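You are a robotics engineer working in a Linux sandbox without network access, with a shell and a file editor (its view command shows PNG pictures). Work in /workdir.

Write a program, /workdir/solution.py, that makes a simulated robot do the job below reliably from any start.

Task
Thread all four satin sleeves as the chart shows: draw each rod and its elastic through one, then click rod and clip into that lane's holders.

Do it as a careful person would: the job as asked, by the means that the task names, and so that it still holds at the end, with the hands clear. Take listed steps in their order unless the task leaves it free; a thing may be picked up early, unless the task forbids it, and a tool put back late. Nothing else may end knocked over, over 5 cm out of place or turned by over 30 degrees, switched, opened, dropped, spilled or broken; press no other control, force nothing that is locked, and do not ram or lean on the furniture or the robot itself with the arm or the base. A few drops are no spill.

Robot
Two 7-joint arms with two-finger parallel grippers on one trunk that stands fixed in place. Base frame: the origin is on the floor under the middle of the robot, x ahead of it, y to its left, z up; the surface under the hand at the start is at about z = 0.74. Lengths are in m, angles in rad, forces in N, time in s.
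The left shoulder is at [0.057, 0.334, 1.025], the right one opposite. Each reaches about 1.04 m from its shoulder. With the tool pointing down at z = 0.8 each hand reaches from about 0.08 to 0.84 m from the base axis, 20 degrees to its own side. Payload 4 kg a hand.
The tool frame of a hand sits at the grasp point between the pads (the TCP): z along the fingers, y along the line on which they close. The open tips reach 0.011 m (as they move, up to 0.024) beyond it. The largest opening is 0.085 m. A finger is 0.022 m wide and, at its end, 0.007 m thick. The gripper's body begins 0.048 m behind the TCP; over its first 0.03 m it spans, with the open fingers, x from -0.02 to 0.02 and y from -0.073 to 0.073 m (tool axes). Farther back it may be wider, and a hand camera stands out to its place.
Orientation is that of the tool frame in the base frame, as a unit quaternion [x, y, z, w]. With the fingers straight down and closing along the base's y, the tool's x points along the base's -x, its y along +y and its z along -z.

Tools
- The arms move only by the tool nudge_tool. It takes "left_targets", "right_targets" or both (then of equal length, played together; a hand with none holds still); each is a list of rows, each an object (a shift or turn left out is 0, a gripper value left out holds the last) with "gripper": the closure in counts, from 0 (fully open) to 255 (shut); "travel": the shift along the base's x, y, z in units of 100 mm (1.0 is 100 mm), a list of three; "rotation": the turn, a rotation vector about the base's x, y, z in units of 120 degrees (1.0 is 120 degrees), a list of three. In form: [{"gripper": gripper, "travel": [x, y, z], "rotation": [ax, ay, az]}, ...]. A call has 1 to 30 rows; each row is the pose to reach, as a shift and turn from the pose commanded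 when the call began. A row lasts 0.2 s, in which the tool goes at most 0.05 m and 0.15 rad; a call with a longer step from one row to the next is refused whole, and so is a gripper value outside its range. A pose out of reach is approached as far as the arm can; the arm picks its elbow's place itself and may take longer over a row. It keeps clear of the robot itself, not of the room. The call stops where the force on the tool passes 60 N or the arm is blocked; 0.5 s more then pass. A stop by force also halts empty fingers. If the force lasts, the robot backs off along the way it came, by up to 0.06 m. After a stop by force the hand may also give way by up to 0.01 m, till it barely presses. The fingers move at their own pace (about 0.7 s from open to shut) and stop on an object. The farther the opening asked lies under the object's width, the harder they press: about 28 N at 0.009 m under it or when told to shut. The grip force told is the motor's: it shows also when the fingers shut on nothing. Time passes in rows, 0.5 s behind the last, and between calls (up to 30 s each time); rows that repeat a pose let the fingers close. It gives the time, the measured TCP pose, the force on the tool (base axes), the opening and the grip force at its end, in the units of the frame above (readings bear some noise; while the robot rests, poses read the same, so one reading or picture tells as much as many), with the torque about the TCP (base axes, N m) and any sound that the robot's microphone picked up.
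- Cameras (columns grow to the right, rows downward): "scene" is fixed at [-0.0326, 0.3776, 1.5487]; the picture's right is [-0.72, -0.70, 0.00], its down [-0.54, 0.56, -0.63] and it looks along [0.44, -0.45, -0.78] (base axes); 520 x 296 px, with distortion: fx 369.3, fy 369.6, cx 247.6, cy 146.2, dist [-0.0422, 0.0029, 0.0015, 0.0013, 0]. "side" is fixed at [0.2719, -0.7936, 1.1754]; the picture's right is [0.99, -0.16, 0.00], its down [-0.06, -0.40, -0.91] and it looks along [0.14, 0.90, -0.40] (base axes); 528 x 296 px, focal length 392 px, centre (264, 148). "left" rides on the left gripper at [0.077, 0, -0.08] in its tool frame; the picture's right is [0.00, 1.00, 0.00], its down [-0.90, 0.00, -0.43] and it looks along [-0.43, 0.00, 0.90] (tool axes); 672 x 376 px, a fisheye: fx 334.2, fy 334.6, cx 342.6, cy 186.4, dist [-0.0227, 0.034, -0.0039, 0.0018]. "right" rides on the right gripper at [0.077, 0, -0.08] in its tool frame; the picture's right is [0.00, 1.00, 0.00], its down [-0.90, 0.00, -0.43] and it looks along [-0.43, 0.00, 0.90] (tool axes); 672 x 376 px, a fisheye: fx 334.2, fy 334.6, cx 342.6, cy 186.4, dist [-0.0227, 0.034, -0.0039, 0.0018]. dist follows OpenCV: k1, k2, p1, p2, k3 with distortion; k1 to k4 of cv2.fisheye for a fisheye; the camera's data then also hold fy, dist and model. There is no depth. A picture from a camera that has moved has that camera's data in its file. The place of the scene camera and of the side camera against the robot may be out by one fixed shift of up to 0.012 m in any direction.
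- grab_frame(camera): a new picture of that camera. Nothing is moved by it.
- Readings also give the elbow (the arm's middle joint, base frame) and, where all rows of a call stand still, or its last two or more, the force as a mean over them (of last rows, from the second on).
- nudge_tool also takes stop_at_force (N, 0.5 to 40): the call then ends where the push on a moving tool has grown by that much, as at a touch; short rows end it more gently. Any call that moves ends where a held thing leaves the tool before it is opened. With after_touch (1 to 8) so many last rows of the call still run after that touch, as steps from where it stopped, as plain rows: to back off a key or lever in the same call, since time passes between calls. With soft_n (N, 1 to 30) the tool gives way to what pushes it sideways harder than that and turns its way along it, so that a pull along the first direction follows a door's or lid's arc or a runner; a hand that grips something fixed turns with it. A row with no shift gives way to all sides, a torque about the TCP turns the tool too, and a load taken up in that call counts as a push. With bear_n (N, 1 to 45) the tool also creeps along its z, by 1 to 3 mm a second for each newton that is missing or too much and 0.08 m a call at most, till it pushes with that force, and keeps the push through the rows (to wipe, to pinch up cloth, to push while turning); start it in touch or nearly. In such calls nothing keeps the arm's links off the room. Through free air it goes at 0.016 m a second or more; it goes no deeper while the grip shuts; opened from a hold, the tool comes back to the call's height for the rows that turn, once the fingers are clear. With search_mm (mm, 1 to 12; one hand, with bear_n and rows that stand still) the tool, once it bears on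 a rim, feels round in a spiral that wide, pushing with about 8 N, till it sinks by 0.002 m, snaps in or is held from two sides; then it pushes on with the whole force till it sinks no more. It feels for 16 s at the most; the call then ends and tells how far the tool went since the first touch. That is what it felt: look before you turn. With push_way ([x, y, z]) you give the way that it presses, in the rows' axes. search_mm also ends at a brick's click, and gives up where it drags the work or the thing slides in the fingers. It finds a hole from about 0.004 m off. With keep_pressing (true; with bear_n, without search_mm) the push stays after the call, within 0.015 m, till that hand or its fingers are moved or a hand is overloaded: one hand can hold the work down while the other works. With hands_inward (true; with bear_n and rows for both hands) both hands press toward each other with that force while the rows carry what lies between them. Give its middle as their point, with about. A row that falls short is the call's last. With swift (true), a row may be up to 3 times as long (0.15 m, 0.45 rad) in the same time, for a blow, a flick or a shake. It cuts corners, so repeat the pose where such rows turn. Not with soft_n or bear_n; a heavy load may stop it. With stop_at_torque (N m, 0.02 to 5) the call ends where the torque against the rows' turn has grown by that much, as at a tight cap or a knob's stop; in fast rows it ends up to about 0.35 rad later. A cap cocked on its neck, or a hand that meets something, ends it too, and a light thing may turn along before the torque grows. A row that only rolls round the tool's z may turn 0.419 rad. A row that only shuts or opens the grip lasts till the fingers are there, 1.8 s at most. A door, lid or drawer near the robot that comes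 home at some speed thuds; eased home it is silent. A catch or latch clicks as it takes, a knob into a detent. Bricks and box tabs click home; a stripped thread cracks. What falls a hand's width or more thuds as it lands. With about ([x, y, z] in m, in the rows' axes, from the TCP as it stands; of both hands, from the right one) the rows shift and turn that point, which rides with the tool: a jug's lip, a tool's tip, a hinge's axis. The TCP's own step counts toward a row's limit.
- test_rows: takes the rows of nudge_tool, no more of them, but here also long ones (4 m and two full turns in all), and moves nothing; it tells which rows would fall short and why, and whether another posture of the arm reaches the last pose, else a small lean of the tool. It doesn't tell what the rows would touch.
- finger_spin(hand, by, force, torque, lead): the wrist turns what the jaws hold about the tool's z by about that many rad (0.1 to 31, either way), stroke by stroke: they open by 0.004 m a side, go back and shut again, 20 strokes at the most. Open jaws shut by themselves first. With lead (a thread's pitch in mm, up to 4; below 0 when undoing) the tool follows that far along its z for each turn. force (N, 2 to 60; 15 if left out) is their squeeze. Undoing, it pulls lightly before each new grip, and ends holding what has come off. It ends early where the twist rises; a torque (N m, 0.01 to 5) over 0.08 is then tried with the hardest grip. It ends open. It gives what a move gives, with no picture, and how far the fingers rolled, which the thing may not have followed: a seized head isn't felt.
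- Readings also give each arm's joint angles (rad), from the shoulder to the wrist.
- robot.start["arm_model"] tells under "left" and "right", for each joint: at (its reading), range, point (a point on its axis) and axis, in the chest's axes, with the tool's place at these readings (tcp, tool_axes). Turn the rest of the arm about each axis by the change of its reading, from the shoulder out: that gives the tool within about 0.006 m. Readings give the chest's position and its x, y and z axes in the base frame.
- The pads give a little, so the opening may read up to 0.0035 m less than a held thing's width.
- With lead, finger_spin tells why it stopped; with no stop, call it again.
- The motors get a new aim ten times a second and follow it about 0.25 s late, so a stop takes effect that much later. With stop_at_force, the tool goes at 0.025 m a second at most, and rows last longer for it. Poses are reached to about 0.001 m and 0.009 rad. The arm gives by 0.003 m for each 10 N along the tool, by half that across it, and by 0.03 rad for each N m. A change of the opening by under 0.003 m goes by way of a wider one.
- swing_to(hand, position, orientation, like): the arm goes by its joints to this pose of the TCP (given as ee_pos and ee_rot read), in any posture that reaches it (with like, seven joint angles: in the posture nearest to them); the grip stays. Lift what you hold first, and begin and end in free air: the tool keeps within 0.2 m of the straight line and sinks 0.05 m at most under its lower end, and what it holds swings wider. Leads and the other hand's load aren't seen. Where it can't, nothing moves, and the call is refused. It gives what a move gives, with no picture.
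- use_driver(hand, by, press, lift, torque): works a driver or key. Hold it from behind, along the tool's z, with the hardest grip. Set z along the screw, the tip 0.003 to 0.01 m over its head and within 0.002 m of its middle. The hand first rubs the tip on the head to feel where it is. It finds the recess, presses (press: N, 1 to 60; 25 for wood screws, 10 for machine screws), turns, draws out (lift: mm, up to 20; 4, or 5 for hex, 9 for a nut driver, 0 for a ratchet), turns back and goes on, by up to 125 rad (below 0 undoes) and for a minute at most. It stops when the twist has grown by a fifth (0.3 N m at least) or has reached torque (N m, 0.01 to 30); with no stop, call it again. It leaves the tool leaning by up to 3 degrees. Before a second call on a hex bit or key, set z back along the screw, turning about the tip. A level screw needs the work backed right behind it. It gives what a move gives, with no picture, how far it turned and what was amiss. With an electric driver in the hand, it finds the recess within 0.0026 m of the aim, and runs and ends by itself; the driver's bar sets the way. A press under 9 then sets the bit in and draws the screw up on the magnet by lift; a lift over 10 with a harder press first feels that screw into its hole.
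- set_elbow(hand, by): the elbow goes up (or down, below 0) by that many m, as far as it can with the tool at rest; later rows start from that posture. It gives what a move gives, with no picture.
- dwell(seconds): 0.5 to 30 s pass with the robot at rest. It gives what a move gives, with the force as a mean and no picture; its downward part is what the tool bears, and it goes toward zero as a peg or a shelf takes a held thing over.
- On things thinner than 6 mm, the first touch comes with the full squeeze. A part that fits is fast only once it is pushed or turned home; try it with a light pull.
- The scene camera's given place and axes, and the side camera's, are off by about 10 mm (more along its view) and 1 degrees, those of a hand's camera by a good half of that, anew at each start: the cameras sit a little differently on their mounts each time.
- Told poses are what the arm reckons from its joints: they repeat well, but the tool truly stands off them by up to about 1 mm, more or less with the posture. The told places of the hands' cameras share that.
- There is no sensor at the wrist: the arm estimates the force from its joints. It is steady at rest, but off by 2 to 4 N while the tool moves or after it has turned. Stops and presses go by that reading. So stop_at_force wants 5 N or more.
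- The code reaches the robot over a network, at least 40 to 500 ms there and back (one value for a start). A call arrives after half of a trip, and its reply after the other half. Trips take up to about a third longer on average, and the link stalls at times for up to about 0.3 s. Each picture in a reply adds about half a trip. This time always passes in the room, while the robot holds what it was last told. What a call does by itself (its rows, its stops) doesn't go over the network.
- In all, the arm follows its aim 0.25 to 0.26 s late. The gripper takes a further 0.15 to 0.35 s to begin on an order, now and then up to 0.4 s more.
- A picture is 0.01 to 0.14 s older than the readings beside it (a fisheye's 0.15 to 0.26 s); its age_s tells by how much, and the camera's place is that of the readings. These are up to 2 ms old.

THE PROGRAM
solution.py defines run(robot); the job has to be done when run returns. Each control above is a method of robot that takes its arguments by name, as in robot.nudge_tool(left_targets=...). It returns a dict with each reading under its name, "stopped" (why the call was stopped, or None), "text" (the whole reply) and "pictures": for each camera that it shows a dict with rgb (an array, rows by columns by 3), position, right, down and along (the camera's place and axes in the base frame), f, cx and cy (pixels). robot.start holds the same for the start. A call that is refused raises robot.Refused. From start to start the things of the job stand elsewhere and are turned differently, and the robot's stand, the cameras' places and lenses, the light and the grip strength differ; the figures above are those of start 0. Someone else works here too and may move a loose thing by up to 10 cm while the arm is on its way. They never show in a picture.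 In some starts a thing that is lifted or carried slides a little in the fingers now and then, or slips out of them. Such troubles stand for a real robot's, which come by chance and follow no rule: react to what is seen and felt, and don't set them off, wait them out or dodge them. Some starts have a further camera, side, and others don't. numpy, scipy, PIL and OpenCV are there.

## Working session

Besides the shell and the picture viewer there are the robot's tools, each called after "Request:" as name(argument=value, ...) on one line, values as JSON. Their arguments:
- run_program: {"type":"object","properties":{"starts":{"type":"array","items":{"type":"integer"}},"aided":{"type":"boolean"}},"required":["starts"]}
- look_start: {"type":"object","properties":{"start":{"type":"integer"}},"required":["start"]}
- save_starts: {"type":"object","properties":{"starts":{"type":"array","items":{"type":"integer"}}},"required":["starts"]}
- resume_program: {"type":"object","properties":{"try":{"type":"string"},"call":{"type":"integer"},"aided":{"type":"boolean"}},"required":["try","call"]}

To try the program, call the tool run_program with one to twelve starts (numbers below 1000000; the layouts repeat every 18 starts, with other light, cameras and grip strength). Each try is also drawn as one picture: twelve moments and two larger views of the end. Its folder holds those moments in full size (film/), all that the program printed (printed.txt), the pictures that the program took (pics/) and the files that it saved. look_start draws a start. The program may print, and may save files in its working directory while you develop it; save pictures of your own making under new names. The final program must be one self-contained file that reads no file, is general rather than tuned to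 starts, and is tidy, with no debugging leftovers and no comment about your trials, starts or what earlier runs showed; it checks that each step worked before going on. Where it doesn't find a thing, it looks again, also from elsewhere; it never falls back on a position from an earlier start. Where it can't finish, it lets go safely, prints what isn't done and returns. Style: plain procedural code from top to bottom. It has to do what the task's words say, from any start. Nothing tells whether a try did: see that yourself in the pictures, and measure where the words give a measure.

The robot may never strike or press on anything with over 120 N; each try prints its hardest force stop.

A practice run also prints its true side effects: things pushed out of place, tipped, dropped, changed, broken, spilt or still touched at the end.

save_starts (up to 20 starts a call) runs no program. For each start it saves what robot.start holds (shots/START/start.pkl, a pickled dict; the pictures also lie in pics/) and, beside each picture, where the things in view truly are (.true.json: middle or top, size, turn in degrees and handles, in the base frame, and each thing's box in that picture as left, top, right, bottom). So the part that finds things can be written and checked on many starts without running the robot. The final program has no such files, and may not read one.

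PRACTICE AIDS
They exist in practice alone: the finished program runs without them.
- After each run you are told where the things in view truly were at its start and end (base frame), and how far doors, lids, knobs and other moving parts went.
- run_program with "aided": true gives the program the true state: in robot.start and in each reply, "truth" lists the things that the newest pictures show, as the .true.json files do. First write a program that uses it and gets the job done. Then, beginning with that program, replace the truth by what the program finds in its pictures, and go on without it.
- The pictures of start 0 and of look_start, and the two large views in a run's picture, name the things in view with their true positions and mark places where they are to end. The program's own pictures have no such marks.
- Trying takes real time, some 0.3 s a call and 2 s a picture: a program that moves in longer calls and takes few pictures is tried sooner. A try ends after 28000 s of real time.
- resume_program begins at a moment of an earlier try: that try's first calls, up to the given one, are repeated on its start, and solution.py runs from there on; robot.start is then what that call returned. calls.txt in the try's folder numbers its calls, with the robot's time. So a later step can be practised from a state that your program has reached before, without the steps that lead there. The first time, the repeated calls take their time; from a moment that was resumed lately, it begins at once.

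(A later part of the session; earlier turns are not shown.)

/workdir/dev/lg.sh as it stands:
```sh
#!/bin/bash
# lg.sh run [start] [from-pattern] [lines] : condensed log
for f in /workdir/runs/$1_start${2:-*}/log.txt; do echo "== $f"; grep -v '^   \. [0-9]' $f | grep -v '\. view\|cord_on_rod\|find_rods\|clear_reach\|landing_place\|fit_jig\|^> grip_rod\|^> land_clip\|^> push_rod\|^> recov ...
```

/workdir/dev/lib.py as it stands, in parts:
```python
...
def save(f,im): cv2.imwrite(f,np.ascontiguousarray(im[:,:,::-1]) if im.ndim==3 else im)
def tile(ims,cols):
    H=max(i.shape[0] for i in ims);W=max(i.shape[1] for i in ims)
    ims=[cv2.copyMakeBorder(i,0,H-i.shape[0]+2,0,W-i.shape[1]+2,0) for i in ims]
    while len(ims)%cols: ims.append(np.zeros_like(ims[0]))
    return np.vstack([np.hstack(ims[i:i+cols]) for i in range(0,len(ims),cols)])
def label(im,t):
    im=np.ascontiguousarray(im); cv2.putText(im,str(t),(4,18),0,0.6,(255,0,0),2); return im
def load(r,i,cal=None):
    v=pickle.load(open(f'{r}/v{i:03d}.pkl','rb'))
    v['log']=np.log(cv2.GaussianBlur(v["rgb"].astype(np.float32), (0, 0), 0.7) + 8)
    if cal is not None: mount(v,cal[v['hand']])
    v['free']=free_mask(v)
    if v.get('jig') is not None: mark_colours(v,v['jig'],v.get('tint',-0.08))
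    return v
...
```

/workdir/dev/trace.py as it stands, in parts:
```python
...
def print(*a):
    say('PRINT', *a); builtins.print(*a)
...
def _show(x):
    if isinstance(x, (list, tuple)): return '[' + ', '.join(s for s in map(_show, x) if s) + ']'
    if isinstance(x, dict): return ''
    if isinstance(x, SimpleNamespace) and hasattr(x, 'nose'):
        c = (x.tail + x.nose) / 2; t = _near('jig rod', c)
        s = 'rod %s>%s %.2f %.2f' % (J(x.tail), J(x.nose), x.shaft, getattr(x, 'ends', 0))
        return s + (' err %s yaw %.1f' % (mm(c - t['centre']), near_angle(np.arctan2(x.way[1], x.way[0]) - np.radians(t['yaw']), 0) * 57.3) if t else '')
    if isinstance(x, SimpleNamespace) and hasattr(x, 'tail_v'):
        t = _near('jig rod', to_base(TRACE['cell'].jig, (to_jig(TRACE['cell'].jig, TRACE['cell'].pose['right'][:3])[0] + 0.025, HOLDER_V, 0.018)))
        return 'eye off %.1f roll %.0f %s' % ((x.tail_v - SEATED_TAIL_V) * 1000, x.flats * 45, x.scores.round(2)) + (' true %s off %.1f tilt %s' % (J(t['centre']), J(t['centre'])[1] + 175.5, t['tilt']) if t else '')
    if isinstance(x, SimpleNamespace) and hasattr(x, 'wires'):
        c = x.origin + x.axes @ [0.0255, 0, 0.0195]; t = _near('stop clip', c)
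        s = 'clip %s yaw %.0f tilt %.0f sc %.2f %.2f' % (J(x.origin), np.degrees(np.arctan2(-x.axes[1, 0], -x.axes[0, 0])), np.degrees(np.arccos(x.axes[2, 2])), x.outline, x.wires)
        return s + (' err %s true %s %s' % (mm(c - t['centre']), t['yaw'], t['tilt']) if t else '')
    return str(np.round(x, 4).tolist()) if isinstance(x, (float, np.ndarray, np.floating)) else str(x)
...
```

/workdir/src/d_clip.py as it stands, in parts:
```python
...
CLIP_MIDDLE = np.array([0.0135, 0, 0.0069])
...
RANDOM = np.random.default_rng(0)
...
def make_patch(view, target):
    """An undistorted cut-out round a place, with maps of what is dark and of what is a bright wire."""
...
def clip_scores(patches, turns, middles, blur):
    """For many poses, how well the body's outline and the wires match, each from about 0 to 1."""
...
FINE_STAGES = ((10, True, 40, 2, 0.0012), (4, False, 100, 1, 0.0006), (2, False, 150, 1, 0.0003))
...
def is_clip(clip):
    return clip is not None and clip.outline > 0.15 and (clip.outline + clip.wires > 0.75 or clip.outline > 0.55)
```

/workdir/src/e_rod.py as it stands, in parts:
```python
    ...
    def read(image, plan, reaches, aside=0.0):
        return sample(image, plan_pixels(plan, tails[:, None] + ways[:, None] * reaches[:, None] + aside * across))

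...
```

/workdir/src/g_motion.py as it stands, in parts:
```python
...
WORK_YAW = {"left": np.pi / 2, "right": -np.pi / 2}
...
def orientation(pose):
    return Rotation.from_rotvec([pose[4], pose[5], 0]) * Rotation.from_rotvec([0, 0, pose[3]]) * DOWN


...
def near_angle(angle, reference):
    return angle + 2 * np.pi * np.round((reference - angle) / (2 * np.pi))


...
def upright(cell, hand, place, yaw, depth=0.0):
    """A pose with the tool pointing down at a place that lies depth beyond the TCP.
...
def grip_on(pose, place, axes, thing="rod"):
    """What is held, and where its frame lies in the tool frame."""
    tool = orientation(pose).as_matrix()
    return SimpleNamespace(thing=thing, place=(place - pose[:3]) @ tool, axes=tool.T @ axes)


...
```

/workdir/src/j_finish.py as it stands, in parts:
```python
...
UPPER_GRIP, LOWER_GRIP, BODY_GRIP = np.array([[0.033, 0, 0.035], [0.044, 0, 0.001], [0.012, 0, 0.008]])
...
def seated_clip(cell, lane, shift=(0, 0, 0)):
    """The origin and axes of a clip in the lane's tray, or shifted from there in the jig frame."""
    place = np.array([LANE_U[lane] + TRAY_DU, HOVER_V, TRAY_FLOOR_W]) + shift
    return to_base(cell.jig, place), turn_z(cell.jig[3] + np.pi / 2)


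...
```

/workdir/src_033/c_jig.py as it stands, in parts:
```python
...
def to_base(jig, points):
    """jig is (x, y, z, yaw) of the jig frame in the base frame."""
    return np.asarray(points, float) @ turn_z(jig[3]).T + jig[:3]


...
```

```bash
cd /workdir && W=170 dev/lg.sh 036 105 . 70
```

```text
== /workdir/runs/036_start105/log.txt
> feed_rod 3
  = inspect_rod [rod [100.7, 209.2, 12.4]>[100.8, 59.2, 12.6] 0.70 0.63 err [-1.1, -1.5, -1.6] yaw 0.1, []]
> take_clip 3
  = fit_clip clip [52.0, 306.7, -0.1] yaw 115 tilt 6 sc 0.66 0.72 err [-0.6, -1.3, -1.7] true 114.0 6
  = refit_clip clip [52.8, 306.9, 4.8] yaw 114 tilt 7 sc 0.15 0.74 err [0.2, -1.3, 3.0] true 114.0 6
  = refit_clip clip [53.0, 305.7, 45.7] yaw 112 tilt 6 sc 0.47 0.54 err [-0.4, -4.6, -3.0] true 114.0 6
> take_nose 3
  = find_nose rod [108.3, 83.8, 30.0]>[99.4, -66.0, 30.0] 1.16 0.00 err [3.2, -0.1, -0.1] yaw -2.5
> draw_through 3
> press_clip 3
  = refit_clip clip [139.3, 64.0, 18.3] yaw -89 tilt 13 sc 0.50 0.60 err [-0.0, -2.1, 2.4] true -87.0 3
  = refit_clip clip [137.9, 61.6, 23.3] yaw -87 tilt 14 sc 0.46 0.77 err [0.0, 0.0, -1.3] true -87.0 14
PRINT white lane: the clip has come out of its tray again
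> take_clip 3
  = fit_clip clip [94.7, 60.9, 52.6] yaw -147 tilt 126 sc 0.24 0.21 err [-12.0, 15.5, -78.5] true -113.0 27
  = fit_clip clip [108.8, 2.3, 54.7] yaw 57 tilt 130 sc 0.18 0.15 err [-8.2, -57.2, -77.9] true -113.0 27
  = fit_clip clip [96.0, 11.9, 49.0] yaw 105 tilt 159 sc 0.29 -0.10 err [30.4, -166.7, 3.0] true -80.0 0
  = fit_clip clip [65.7, 92.0, 29.7] yaw 18 tilt 105 sc 0.10 -0.04 err [-35.3, -59.7, 1.2] true -80.0 0
  = fit_clip clip [101.9, 2.3, 46.1] yaw 73 tilt 164 sc 0.24 -0.05 err [25.8, -179.3, 1.6] true -80.0 0
PRINT white lane: the clip isn't to be seen
> take_clip 3
  = fit_clip clip [95.2, 61.7, 51.6] yaw -149 tilt 126 sc 0.25 0.20 err [-10.7, 14.5, -78.9] true -108.0 21
  = fit_clip clip [107.5, 2.7, 52.5] yaw 58 tilt 131 sc 0.18 0.13 err [-8.3, -58.3, -79.2] true -108.0 21
  = fit_clip clip [96.6, 11.9, 47.7] yaw 103 tilt 160 sc 0.28 -0.10 err [29.2, -167.0, 1.6] true -80.0 0
  = fit_clip clip [70.2, 99.0, 49.3] yaw 131 tilt 117 sc 0.14 -0.03 err [-9.8, -71.4, 0.2] true -80.0 0
  = fit_clip clip [75.2, 137.7, -3.0] yaw -80 tilt 1 sc 0.49 0.51 err [-1.1, 0.5, -2.5] true -80.0 0
  = fit_clip clip [75.5, 137.5, -2.7] yaw -80 tilt 1 sc 0.61 0.76 err [-0.7, 0.2, -2.0] true -80.0 0
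  = refit_clip clip [76.0, 137.8, -2.0] yaw -80 tilt 2 sc 0.48 0.27 err [-0.3, 0.2, -0.9] true -80.0 0
PRINT white lane: stopped in row 7 (left hand): the force on the tool changed by as much as was asked; the commanded pose now lies on the row's line, as far along as the 
> take_clip 3
  = fit_clip clip [76.0, 137.1, -2.0] yaw -80 tilt 1 sc 0.62 0.87 err [-0.4, -0.3, -1.2] true -80.0 0
  = refit_clip clip [76.0, 137.9, -1.6] yaw -80 tilt 1 sc 0.41 0.40 err [-0.4, 0.4, -0.7] true -80.0 0
PRINT white lane: stopped in row 8 (left hand): the force on the tool changed by as much as was asked; the commanded pose now lies on the row's line, as far along as the 
> take_clip 3
  = fit_clip clip [76.4, 137.3, -2.6] yaw -80 tilt 1 sc 0.59 0.88 err [-0.9, 0.9, -1.8] true -80.0 0
  = refit_clip clip [76.2, 137.1, -1.0] yaw -80 tilt 1 sc 0.46 0.43 err [-1.1, 0.9, -0.5] true -80.0 0
PRINT white lane: stopped in row 8 (left hand): the force on the tool changed by as much as was asked; the commanded pose now lies on the row's line, as far along as the 
> take_clip 3
  = fit_clip clip [81.2, 139.3, -1.8] yaw -84 tilt 1 sc 0.60 0.96 err [-1.2, 0.3, -1.2] true -85.0 0
  = refit_clip clip [81.5, 139.8, -2.0] yaw -84 tilt 1 sc 0.43 0.43 err [-0.9, 0.9, -1.5] true -85.0 0
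PRINT white lane: stopped in row 9 (left hand): the force on the tool changed by as much as was asked; the commanded pose now lies on the row's line, as far along as the 
> take_clip 3
  = fit_clip clip [85.9, 139.2, -1.5] yaw -88 tilt 1 sc 0.50 0.79 err [-0.7, 0.4, -1.0] true -89.0 0
  = refit_clip clip [86.3, 139.0, -1.2] yaw -88 tilt 1 sc 0.42 0.42 err [-0.4, 0.1, -0.6] true -89.0 0
PRINT white lane: stopped in row 9 (left hand): the force on the tool changed by as much as was asked; the commanded pose now lies on the row's line, as far along as the 
> take_clip 3
  = fit_clip clip [87.1, 139.8, -2.0] yaw -88 tilt 0 sc 0.50 0.68 err [-0.8, 1.2, -1.7] true -89.0 0
  = refit_clip clip [86.9, 139.5, -2.4] yaw -88 tilt 1 sc 0.40 0.27 err [-0.6, 0.5, -1.6] true -89.0 0
PRINT white lane: stopped in row 9 (left hand): the force on the tool changed by as much as was asked; the commanded pose now lies on the row's line, as far along as the 
> take_clip 3
  = fit_clip clip [88.6, 139.0, -1.6] yaw -86 tilt 1 sc 0.54 0.63 err [-1.1, 0.2, -1.1] true -86.0 0
  = refit_clip clip [89.2, 139.6, -1.7] yaw -86 tilt 0 sc 0.41 0.26 err [-0.5, 0.8, -1.3] true -86.0 0
PRINT white lane: stopped in row 9 (left hand): the force on the tool changed by as much as was asked; the commanded pose now lies on the row's line, as far along as the 
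> take_clip 3
  = fit_clip clip [89.5, 139.1, -1.5] yaw -85 tilt 1 sc 0.55 0.76 err [-0.6, 0.2, -0.9] true -86.0 0
  = refit_clip clip [90.0, 139.3, -1.5] yaw -85 tilt 1 sc 0.39 0.47 err [-0.0, 0.2, -0.7] true -86.0 0
PRINT white lane: stopped in row 9 (left hand): the force on the tool changed by as much as was asked; the commanded pose now lies on the row's line, as far along as the 
> take_clip 3
  = fit_clip clip [91.0, 139.6, -1.4] yaw -83 tilt 1 sc 0.58 0.72 err [-0.7, 0.6, -0.8] true -84.0 0
  = refit_clip clip [91.6, 140.3, -0.9] yaw -83 tilt 0 sc 0.42 0.43 err [-0.5, 1.3, -0.4] true -84.0 0
PRINT white lane: stopped in row 9 (left hand): the force on the tool changed by as much as was asked; the commanded pose now lies on the row's line, as far along as the 
> take_clip 3
  = fit_clip clip [92.7, 140.2, -2.2] yaw -81 tilt 1 sc 0.53 0.73 err [-1.1, 1.0, -1.4] true -82.0 0
  = refit_clip clip [93.1, 140.1, -0.7] yaw -81 tilt 0 sc 0.42 0.45 err [-0.8, 1.1, -0.3] true -82.0 0
PRINT white lane: stopped in row 8 (left hand): the force on the tool changed by as much as was asked; the commanded pose now lies on the row's line, as far along as the 
PRINT not done: the white lane
PRINT not done: the blue lane
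PRINT not done: the yellow lane
PRINT not done: the red lane
```

```bash
cd /workdir && cat > dev/t_v.py <<'EOF'
exec(open('/workdir/dev/lib.py').read())
r=sys.argv[1]; ids=[int(i) for i in sys.argv[2:]]
save('/workdir/v/m.png',tile([label(load(r,i)['rgb'].copy(),i) for i in ids],2))
EOF
python3 dev/t_v.py runs/036_start105 18 22 23 24
```

```text
(no output)
```

View /workdir/v/m.png

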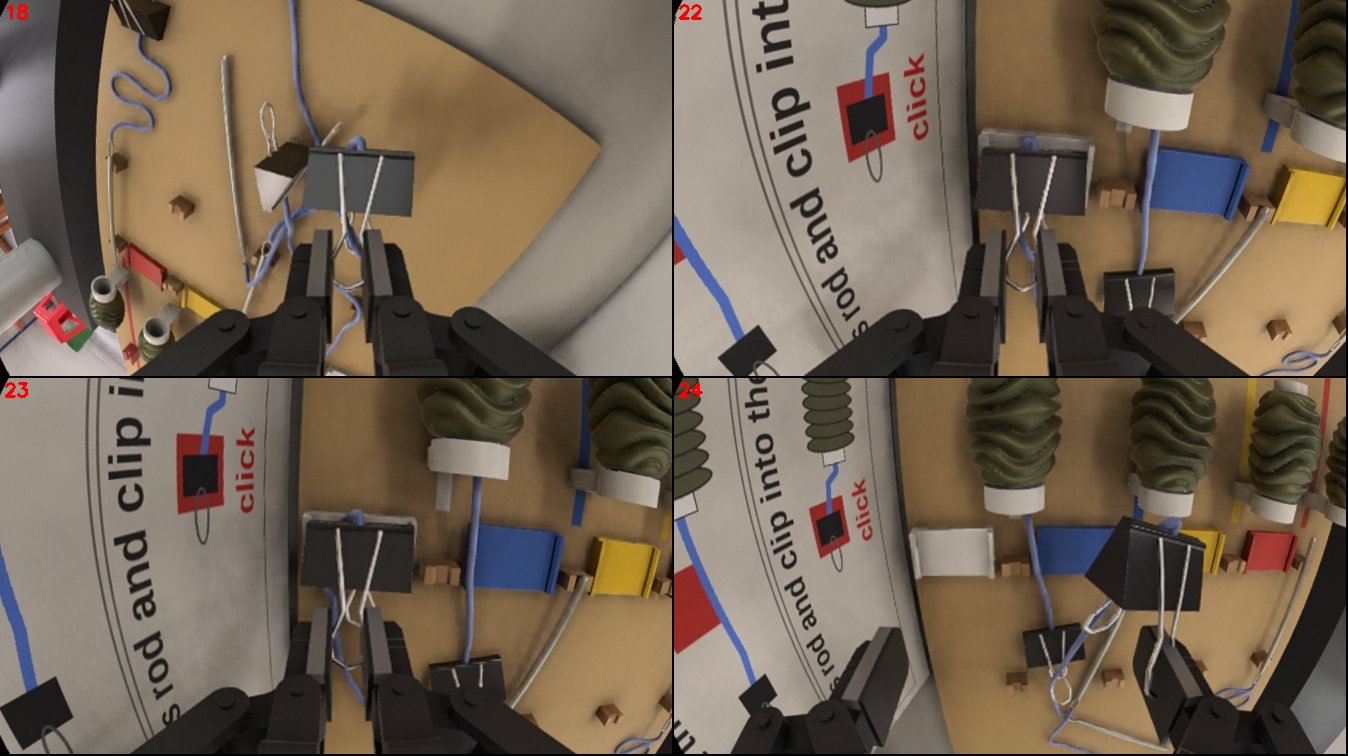

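```bash
cd /workdir && sed -n '/^> press_clip/,/^> take_clip/p' runs/036_start105/log.txt | head -40 | cut -c1-220; cat dev/t_press.py
```

```text
> press_clip 3
   . 143.7 l [136.3, 94.6, 66.6] [92.0, 3.0, -9.0] F [-0.3, -0.2, 2.2] w 0.0122 e 0.28  
   . view 22 left
  = refit_clip clip [139.3, 64.0, 18.3] yaw -89 tilt 13 sc 0.50 0.60 err [-0.0, -2.1, 2.4] true -87.0 3
  = fit_jig [[425.9, -163.5, 751.9, -1.3], 0.7744]
   . 145.3 l [139.4, 104.3, 59.1] [93.0, -9.0, -5.0] F [0.2, -1.2, 0.8] w 0.0122 e 0.34  
   . 147.1 l [139.1, 104.0, 52.6] [93.0, -9.0, -5.0] F [-2.2, 1.2, 4.8] w 0.0122 e 0.34  
   . 148.3 l [139.8, 103.6, 52.2] [93.0, -9.0, -5.0] F [-1.2, 2.6, 6.3] w 0.0122 e 0.34  
   . 149.5 l [139.5, 104.6, 51.1] [93.0, -9.0, -5.0] F [-1.9, 1.7, 7.9] w 0.0122 e 0.34  
   . 150.7 l [139.6, 104.8, 50.5] [93.0, -9.0, -5.0] F [-5.3, 4.4, 10.8] w 0.0122 e 0.34  
   . 152.0 l [139.5, 104.8, 62.4] [93.0, -9.0, -5.0] F [-2.6, -0.3, -2.1] w 0.0122 e 0.34  
   . view 23 left
  = refit_clip clip [137.9, 61.6, 23.3] yaw -87 tilt 14 sc 0.46 0.77 err [0.0, 0.0, -1.3] true -87.0 14
  = fit_jig [[425.9, -164.2, 751.9, -0.3], 0.8235]
   . 153.7 l [138.3, 99.7, 63.5] [89.0, 3.0, -10.0] F [-1.4, -0.3, -0.1] w 0.0122 e 0.28  
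   . 155.5 l [138.3, 99.1, 54.9] [89.0, 3.0, -10.0] F [-0.3, -0.1, 1.2] w 0.0122 e 0.28  
   . 156.7 l [137.6, 100.2, 53.9] [89.0, 3.0, -10.0] F [-1.2, 1.1, 2.5] w 0.0122 e 0.28  
   . 157.9 l [137.5, 100.6, 52.5] [89.0, 3.0, -10.0] F [-1.6, 2.2, 4.3] w 0.0119 e 0.28  
   . 159.2 l [137.6, 100.7, 51.6] [89.0, 3.0, -10.0] F [-3.1, 4.6, 6.0] w 0.0119 e 0.28  
   . 160.4 l [137.5, 100.4, 51.5] [89.0, 3.0, -10.0] F [-3.4, 3.6, 8.5] w 0.0119 e 0.28  ['heard: snap']
   . 162.5 l [138.0, 100.5, 52.0] [89.0, 3.0, -10.0] F [2.9, -0.1, 0.4] w 0.0245 e 0.28  ['heard: pop']
   . 163.8 l [138.1, 99.1, 109.8] [89.0, 3.0, -10.0] F [1.3, -1.9, -1.9] w 0.0245 e 0.29  
PRINT white lane: the clip has come out of its tray again
> recover
   . 165.4 l [137.9, 99.8, 109.8] [89.0, 3.0, -10.0] F [0.2, -0.1, -2.0] w 0.0302 e 0.29  
   . 166.2 l [137.9, 99.8, 109.9] [89.0, 3.0, -10.0] F [0.4, 0.3, -2.2] w 0.0302 e 0.29  
> take_clip 3
import sys,re
for r in sys.argv[1:]:
    L=open(r+'/log.txt').read().split('\n'); out=[]
    for i,l in enumerate(L):
        if l.startswith('> press_clip'):
            s=''; j=i+1; n=0
            while not L[j].startswith(('>','PRINT')):
                if 'refit' in L[j]: n+=1; e=re.search(r'err (\[.*?\])',L[j]); e=e.group(1) if e else ''
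                if 'heard' in L[j] and ('snap' in L[j] or 'click' in L[j]):
                    m=re.search(r'l \[.*?, .*?, (.*?)\].*F \[.*?, .*?, (.*?)\]',L[j]); s='w%s F%s'%m.groups()
                j+=1
            out.append('L%s n%d %s %s'%(l[-1],n,s or 'FAIL',e.replace(' ','')))
    print(r[5:],' | '.join(out))
```

```bash
cd /workdir && cat > dev/t_z.py <<'EOF'
exec(open('/workdir/dev/lib.py').read())
r='runs/036_start105'
ims=[]
for i,(x,y) in ((22,(360,220)),(23,(355,220)),(24,(480,250))):
    im=load(r,i)['rgb'][y-100:y+100,x-70:x+70]
    im=np.clip((im/255.)**0.6*255,0,255).astype(np.uint8)
    ims.append(cv2.resize(im,None,fx=3,fy=3,interpolation=cv2.INTER_CUBIC))
save('v/m.png',tile(ims,3))
EOF
python3 dev/t_z.py
```

```text
(no output)
```

View /workdir/v/m.png

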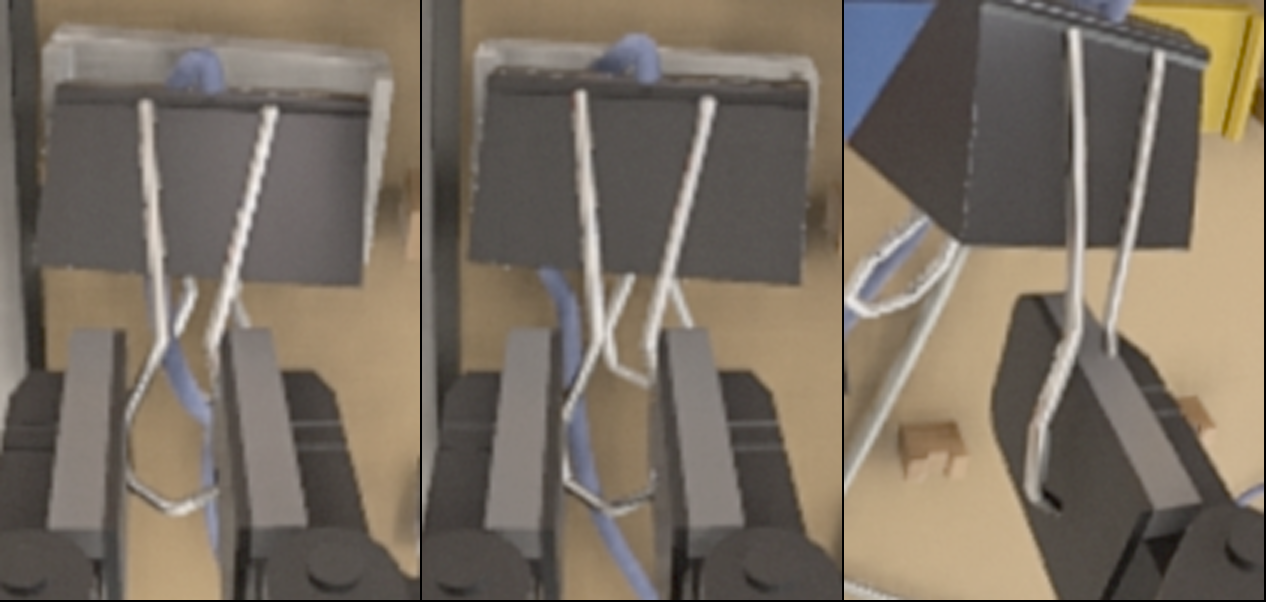

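```bash
cd /workdir && cat > dev/t_held.py <<'EOF'
import re,glob,sys
for r in sorted(glob.glob('/workdir/runs/03[0-9]_start*')):
    try: L=open(r+'/log.txt').read().split('\n')
    except: continue
    out=[]
    for i,l in enumerate(L):
        if 'refit_clip' in l and 'true' in l:
            w=float(re.search(r' w (\S+)',L[i-2]).group(1)) if ' w ' in L[i-2] else 1
            if w<0.015:
                m=re.search(r'tilt (\d+) sc (\S+) (\S+) err \[(.*?)\] true \S+ (\d+)',l)
                out.append('%s:%s/%s'%(L[i-1].split()[2],m.group(1),m.group(5)))
    if out: print(r[14:],' '.join(out))
EOF
python3 dev/t_held.py | tail -32
```

```text
032_start3 18:7/6 22:1/1 35:1/1 39:2/1 52:1/0 56:1/1 71:1/1 75:2/1
032_start4 20:1/0 24:1/1 37:1/0 41:1/1 56:2/0 60:1/2
032_start5 20:4/0 24:5/5 35:2/1 39:2/2 54:2/0 58:2/2 69:2/0 73:1/2
032_start6 22:1/0 26:2/1 41:4/6 45:0/1 62:1/1 66:1/1 89:4/1 93:2/3 94:0/3
032_start9 18:6/5 22:1/1 23:1/1 24:1/3 25:1/2 26:1/2 27:1/2 28:0/2 29:1/2 30:1/1 43:4/4 47:3/1 71:4/0 75:3/4 88:6/1 92:4/5
033_start12 20:0/0 24:1/1 39:2/0 43:1/1 56:2/0 60:1/1 87:8/8 91:2/1
033_start13 22:5/4 26:1/1 41:4/4 45:2/2 56:3/0 60:0/2 75:2/0 79:1/2
033_start14 22:7/7 26:2/1 39:2/1 43:1/2 84:3/1
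033_start15 18:1/0 22:0/1 35:1/0 39:0/1 70:8/0 74:6/7 87:1/1 91:0/2
033_start16 22:8/9 26:2/1 27:2/4 28:1/3 41:3/0 45:2/2 58:3/1 62:2/3 63:2/4 64:2/4 65:1/3 78:3/1 82:4/4 83:2/4 84:9/11 85:1/3
033_start17 18:1/2 22:1/1 43:8/7 47:0/2 62:2/1 66:1/2 81:2/0 85:0/2
033_start2 18:2/0 22:0/2 43:8/7 47:1/3 60:5/6 64:1/2 75:2/0 79:0/2
033_start4 20:26/26 24:3/3 25:0/1 26:0/1 27:18/60 45:14/16 46:1/2 61:2/1 65:2/0 83:5/6 87:2/2 102:2/0 106:1/1
033_start7 25:10/6 29:4/4 42:6/6 46:1/1 59:8/7 63:1/1 78:2/0 82:1/2
034_start0 21:7/7 39:20/20
034_start13 18:4/5 33:9/10 48:4/2
034_start14 20:28/28 39:27/28
034_start7 24:14/11
035_start0 18:1/0 25:2/2 40:2/1
035_start13 20:15/14 26:12/10 32:11/10 36:1/2 64:3/3 68:1/1 97:2/0 104:15/15 105:3/2
035_start14 20:8/7 26:2/3 32:3/3 38:2/2 44:2/2 48:0/1 75:5/6 81:6/7 85:1/2 86:5/6 87:6/8 88:1/2
035_start7 18:1/0 25:1/2 38:7/6
036_start100 20:7/7 24:3/1 38:8/7 42:2/3 53:1/1 57:2/1 75:4/4 79:0/2
036_start101 18:28/29 22:3/3 33:1/1 37:2/2 50:2/1 54:4/4 82:3/1 86:1/2
036_start102 20:1/0 24:0/1 35:2/0 39:0/2 52:7/7 56:2/0 79:1/0 83:2/1
036_start103 21:2/2 25:1/2 40:2/1 44:1/2 55:1/1 59:1/1 72:2/1 76:3/2
036_start104 20:3/5 24:2/2 43:2/0 47:1/2 62:2/0 66:7/5 85:1/0 91:2/1 95:2/2
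036_start105 18:6/6 22:13/3 23:14/14
036_start106 18:5/4 22:2/2 35:22/21 39:7/9 52:9/4 56:5/8 74:8/4 78:2/4
036_start107 21:35/4 25:4/5 29:1/1 44:1/0 48:1/1 61:3/1 65:2/2 78:6/0 82:5/6
036_start108 20:1/1 24:0/2 37:2/0 41:1/2 52:1/0 56:1/1 67:1/0 71:1/1
036_start109 21:20/6 25:4/6 29:1/2 45:2/0 49:2/2 67:1/0 71:0/1 84:2/1 88:1/1
```

```bash
cd /workdir && cat > dev/t_held2.py <<'EOF'
exec(open('/workdir/dev/lib.py').read())
def cases(pat='/workdir/runs/03[356]_start*'):
    for r in sorted(glob.glob(pat)):
        L=open(r+'/log.txt').read().split('\n'); lane=3
        for i,l in enumerate(L):
            if l.startswith('> take_clip'): lane=int(l[-1]); n=0
            if 'refit_clip' in l and 'true' in l and ' w ' in L[i-2] and float(re.search(r' w (\S+)',L[i-2]).group(1))<0.015:
                m=re.search(r'tilt (\d+) sc (\S+) (\S+) err \[(.*?)\] true (\S+) (\d+)',l)
                p=re.search(r'l (\[.*?\]) (\[.*?\])',L[i-2]); n+=1
                yield r,int(L[i-1].split()[2]),lane,n,eval(p.group(1)),eval(p.group(2)),int(m.group(1)),int(m.group(6))
def prep(r,i,lane,p,a):
    v=load(r,i); cell=SimpleNamespace(jig=v['jig'])
    origin, axes = seated_clip(cell, lane)
    grip = grip_on(upright(cell, "left", origin + axes @ UPPER_GRIP, cell.jig[3] + WORK_YAW["left"], 0.014), origin, axes)
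    pose=np.array([*to_base(cell.jig,np.array(p)/1000),*np.radians(a)])
    tool=orientation(pose).as_matrix()
    return v,pose[:3]+tool@grip.place,tool@grip.axes
if __name__=='__main__':
  for r,i,lane,n,p,a,est,true in cases():
    if abs(est-true)<5: continue
    v,o,ax=prep(r,i,lane,p,a)
    hold=o+ax@UPPER_GRIP; patch=make_patch(v,o+ax@CLIP_MIDDLE); s=''
    for pitch in range(-35,36,5):
        turn=ax@Rotation.from_rotvec([0,np.radians(pitch),0]).as_matrix()
        N=3000; noise=RANDOM.normal(size=(N,6))*[0.015,0.02,0.015,0.002,0.0007,0.002]
        turns=turn@Rotation.from_rotvec(noise[:,:3]).as_matrix()
        mid=hold+noise[:,3:]@ax.T+turns@(CLIP_MIDDLE-UPPER_GRIP)
        sc=sum(clip_scores([patch],turns,mid,1)); b=sc.argmax()
        s+=' %d:%.2f'%(pitch,sc[b])
    print(r[14:],i,'est',est,'true',true,'prior tilt %.0f'%np.degrees(np.arccos(ax[2,2])),s)
EOF
python3 dev/t_held2.py
```

```text
033_start15 70 est 8 true 0 prior tilt 2  -35:0.49 -30:0.61 -25:0.71 -20:0.81 -15:0.97 -10:1.27 -5:1.39 0:1.37 5:1.33 10:1.19 15:1.03 20:1.00 25:0.70 30:0.61 35:0.60
033_start4 27 est 18 true 60 prior tilt 2  -35:0.16 -30:0.15 -25:0.12 -20:0.13 -15:0.12 -10:0.12 -5:0.09 0:0.08 5:0.10 10:0.01 15:-0.05 20:-0.05 25:-0.05 30:-0.00 35:0.03
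036_start105 22 est 13 true 3 prior tilt 3  -35:0.31 -30:0.36 -25:0.40 -20:0.49 -15:0.73 -10:0.92 -5:1.06 0:1.04 5:0.96 10:0.82 15:0.75 20:0.66 25:0.58 30:0.52 35:0.55
036_start106 52 est 9 true 4 prior tilt 4  -35:0.44 -30:0.59 -25:0.68 -20:0.75 -15:0.97 -10:1.22 -5:1.27 0:1.26 5:1.14 10:0.98 15:0.91 20:0.79 25:0.72 30:0.63 35:0.58
036_start107 21 est 35 true 4 prior tilt 0  -35:-0.03 -30:-0.06 -25:-0.02 -20:-0.02 -15:0.02 -10:0.01 -5:0.04 0:0.00 5:0.03 10:0.05 15:0.04 20:0.02 25:0.03 30:0.03 35:0.03
036_start107 78 est 6 true 0 prior tilt 0  -35:0.37 -30:0.46 -25:0.61 -20:0.82 -15:0.92 -10:1.18 -5:1.24 0:1.24 5:1.19 10:1.04 15:0.83 20:0.72 25:0.66 30:0.57 35:0.54
036_start109 21 est 20 true 6 prior tilt 6  -35:0.17 -30:0.17 -25:0.18 -20:0.37 -15:0.50 -10:0.48 -5:0.47 0:0.39 5:0.33 10:0.32 15:0.27 20:0.32 25:0.20 30:0.18 35:0.15
```

```bash
cd /workdir && cat > dev/t_held3.py <<'EOF'
exec(open('/workdir/dev/t_held2.py').read().split("if __name__")[0])
from multiprocessing import Pool
def refine2(patches, turns, middles, stages, doubt):
    def match(blur): return sum(clip_scores(patches, turns, middles, blur)) - doubt(turns, middles)
    for keep, flip, tries, blur, spread in stages:
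        best = np.argsort(-match(blur))[:keep]
        turns, middles = turns[best], middles[best]
        for _ in range(4):
            noise = RANDOM.normal(size=(len(turns), tries, 6)) * RANDOM.uniform(0.2, 1, (len(turns), tries, 1)) * spread
            noise[:, 0] = 0
            noise = noise.reshape(-1, 6)
            turns = Rotation.from_rotvec(noise[:, :3] * 60).as_matrix() @ np.repeat(turns, tries, 0)
            middles = np.repeat(middles, tries, 0) + noise[:, 3:]
            scores = match(blur).reshape(-1, tries)
            best = scores.argmax(1) + tries * np.arange(len(scores))
            turns, middles = turns[best], middles[best]
    best = match(1).argmax()
    o, w = clip_scores(patches, turns, middles, 1)
    return SimpleNamespace(axes=turns[best], middle=middles[best], origin=middles[best] - turns[best] @ CLIP_MIDDLE, outline=o[best], wires=w[best])
def work(c):
    r,i,lane,n,p,a,est,true=c
    v,o,ax=prep(r,i,lane,p,a); middle=o+ax@CLIP_MIDDLE; patch=make_patch(v,middle); out=[]
    T=min([t for t in v['truth'] if t['name']=='stop clip'],key=lambda t:np.linalg.norm(np.array(t['centre'])-middle))
    res=[SimpleNamespace(origin=o,axes=ax,outline=1,wires=1)]
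    for ka,kp in ((0,0),(0.5,0),(1.0,0),(0.5,15),(0.5,30),(1.0,30)):
        def doubt(turns,middles):
            hold=middles+turns@(UPPER_GRIP-CLIP_MIDDLE)-o-ax@UPPER_GRIP
            return ka*np.linalg.norm(turns-ax,axis=(1,2))/1.414+kp*np.linalg.norm(hold,axis=1)
        noise = RANDOM.normal(size=(600, 6)) * RANDOM.uniform(0, 1, (600, 1)) * 0.004
        turns = Rotation.from_rotvec(noise[:, :3] * 60).as_matrix() @ ax
        res.append(refine2([patch],turns,middle+noise[:,3:],((20, False, 30, 4, 0.002), (8, False, 60, 2, 0.0012)) + FINE_STAGES[1:],doubt))
    for c in res:
        if not is_clip(c): c=res[0]
        e=(c.origin+c.axes@[0.0255,0,0.0195]-T['centre'])@ax*1000
        out.append([np.degrees(np.arccos(c.axes[2,2]))-true,near_angle(np.arctan2(-c.axes[1,0],-c.axes[0,0])-np.radians(T['yaw']),0)*57.3,*e])
    return r[14:],i,n,true,np.array(out)
if __name__=='__main__':
    R=Pool(os.cpu_count()).map(work,list(cases()))
    R=[x for x in R if x[3]<40]
    E=np.array([x[4] for x in R]); np.set_printoptions(precision=1,suppress=True,linewidth=200)
    print(len(E)); print('mean\n',E.mean(0)); print('std\n',E.std(0)); print('max\n',np.abs(E-np.median(E,0)).max(0))
    for x in R:
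        if np.abs(x[4][:,0]).max()>5: print(x[:4],x[4][:,0])
EOF
nproc; time python3 dev/t_held3.py
```

```text
2
186
mean
 [[ nan -0.8  0.2 -0.1  0.5]
 [ 0.6  0.2  0.6  0.4  0.1]
 [ 0.2  0.   0.7  0.4 -0. ]
 [-0.1 -0.2  0.7  0.3 -0.1]
 [ 0.   0.1  0.6  0.3  0.1]
 [ 0.   0.   0.5  0.3  0.2]
 [ 0.  -0.2  0.5  0.3  0.2]]
std
 [[nan 2.6 2.8 1.1 4.9]
 [3.  2.2 2.5 0.9 4.3]
 [2.6 2.1 2.5 1.  4.2]
 [1.3 1.9 2.7 1.3 4.3]
 [1.6 1.6 2.7 1.3 4.4]
 [1.6 1.7 2.7 1.3 4.5]
 [1.5 1.9 2.7 1.3 4.4]]
max
 [[ nan 19.1 26.9 12.6 48.3]
 [30.2 28.3 23.6  3.5 40.1]
 [29.4 25.6 23.4  3.4 41.8]
 [ 7.  20.  27.3 13.  44.4]
 [14.1 20.2 27.2 13.  44.1]
 [13.3 20.2 27.1 12.9 44. ]
 [ 9.9 20.1 27.1 12.9 43.9]]
('033_start15', 70, 1, 0) [2.  7.1 2.  2.  1.9 1.9 1.8]
('033_start16', 85, 5, 3) [ 2.1 -2.7  6.6  6.8 -2.8 -2.8  6.6]
('033_start4', 61, 1, 1) [-0.   7.9  0.5  0.3  2.2  2.2  1.6]
('035_start14', 86, 3, 6) [-5.  -1.3 -1.7 -2.1 -1.7 -2.2 -2.5]
('035_start14', 88, 5, 2) [ 8.3 -0.8 -0.9 -0.6 -1.1 -0.8 -0.9]
('035_start7', 38, 1, 6) [ 0.7  6.1  1.1  1.3  0.4 -0.   0.8]
('036_start105', 22, 2, 3) [-0.3  9.6 -0.8 -0.6 -0.3 -0.1 -0.4]
('036_start106', 52, 1, 4) [ 0.5  5.6  0.3  0.   0.2  0.2 -0. ]
('036_start107', 21, 1, 4) [-3.9 30.3 29.2 -3.9 -3.9 -3.9 -3.9]
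('036_start107', 78, 1, 0) [0.  8.6 1.  0.3 0.2 0.4 0.1]
('036_start109', 21, 1, 6) [-0.4 13.9  8.3  4.6 13.9 13.2  9.6]/workdir/dev/t_held3.py:35: RuntimeWarning: invalid value encountered in arccos
  out.append([np.degrees(np.arccos(c.axes[2,2]))-true,near_angle(np.arctan2(-c.axes[1,0],-c.axes[0,0])-np.radians(T['yaw']),0)*57.3,*e])
/workdir/dev/t_held3.py:35: RuntimeWarning: invalid value encountered in arccos
  out.append([np.degrees(np.arccos(c.axes[2,2]))-true,near_angle(np.arctan2(-c.axes[1,0],-c.axes[0,0])-np.radians(T['yaw']),0)*57.3,*e])

real	0m44.972s
user	1m25.317s
sys	0m1.322s
```

```bash
cd /workdir && python3 - <<'EOF'
s=open('dev/t_held3.py').read()
s=s[:s.index("    print(len(E))")]+'''    E=np.nan_to_num(E)
    for name,M in (('first',np.array([x[2]==1 for x in R])),('later',np.array([x[2]>1 for x in R]))):
        print(name,M.sum()); D=np.abs(E[M]-np.median(E[M],0))
        print(np.hstack([np.median(E[M],0),np.full((7,1),np.nan),np.percentile(D,80,axis=0),np.full((7,1),np.nan),np.percentile(D,97,axis=0)]))
'''
open('dev/t_held3.py','w').write(s)
EOF
python3 dev/t_held3.py 2>/dev/null
```

```text
first 93
[[ 0.  -0.2  0.6  0.1  0.3  nan  1.   1.8  1.3  0.7  1.2  nan  2.3  3.4  2.3  1.3  3.2]
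 [ 1.1  0.4  1.1  0.4 -0.3  nan  1.9  1.1  1.3  1.2  1.2  nan  7.   2.5  2.8  2.   3.7]
 [ 0.7  0.1  1.   0.4 -0.3  nan  1.4  1.1  1.   1.4  1.2  nan  3.4  1.9  3.2  2.2  2.5]
 [ 0.4  0.1  1.1  0.4 -0.5  nan  1.3  1.   1.2  1.3  1.1  nan  3.4  2.   3.1  2.1  2.7]
 [ 0.7  0.1  0.9  0.4 -0.   nan  1.5  1.1  1.1  1.2  1.1  nan  3.2  1.9  2.7  2.   3. ]
 [ 0.7  0.2  0.8  0.4  0.1  nan  1.6  1.1  1.2  1.2  1.2  nan  3.2  1.9  2.7  2.   2.1]
 [ 0.6  0.   0.9  0.4  0.1  nan  1.5  1.   1.2  1.2  1.1  nan  3.1  1.9  2.6  2.   2. ]]
later 93
[[-0.  -1.   0.4 -0.1 -0.1  nan  1.3  2.7  1.4  0.9  1.5  nan  3.8  8.1  2.7  1.5  3.1]
 [-0.7  0.3  0.8  0.4 -0.4  nan  1.2  0.8  1.2  1.1  1.9  nan  2.8  1.4  2.   1.6  3. ]
 [-0.7  0.2  0.8  0.4 -0.4  nan  1.   0.7  1.   1.1  1.6  nan  2.   1.3  1.8  1.7  2.9]
 [-0.7  0.   0.9  0.3 -0.6  nan  1.   0.8  1.1  1.1  1.6  nan  2.4  5.3  1.9  1.6  2.6]
 [-0.8  0.2  0.9  0.4 -0.3  nan  1.   0.6  1.   1.   1.3  nan  2.   1.2  1.9  1.5  2.4]
 [-0.7  0.2  0.8  0.3 -0.3  nan  1.   0.6  1.   1.   1.4  nan  1.9  1.3  1.9  1.4  2.2]
 [-0.7  0.1  0.8  0.2 -0.3  nan  0.9  0.8  1.   1.   1.3  nan  2.   5.5  1.9  1.4  2.4]]
```

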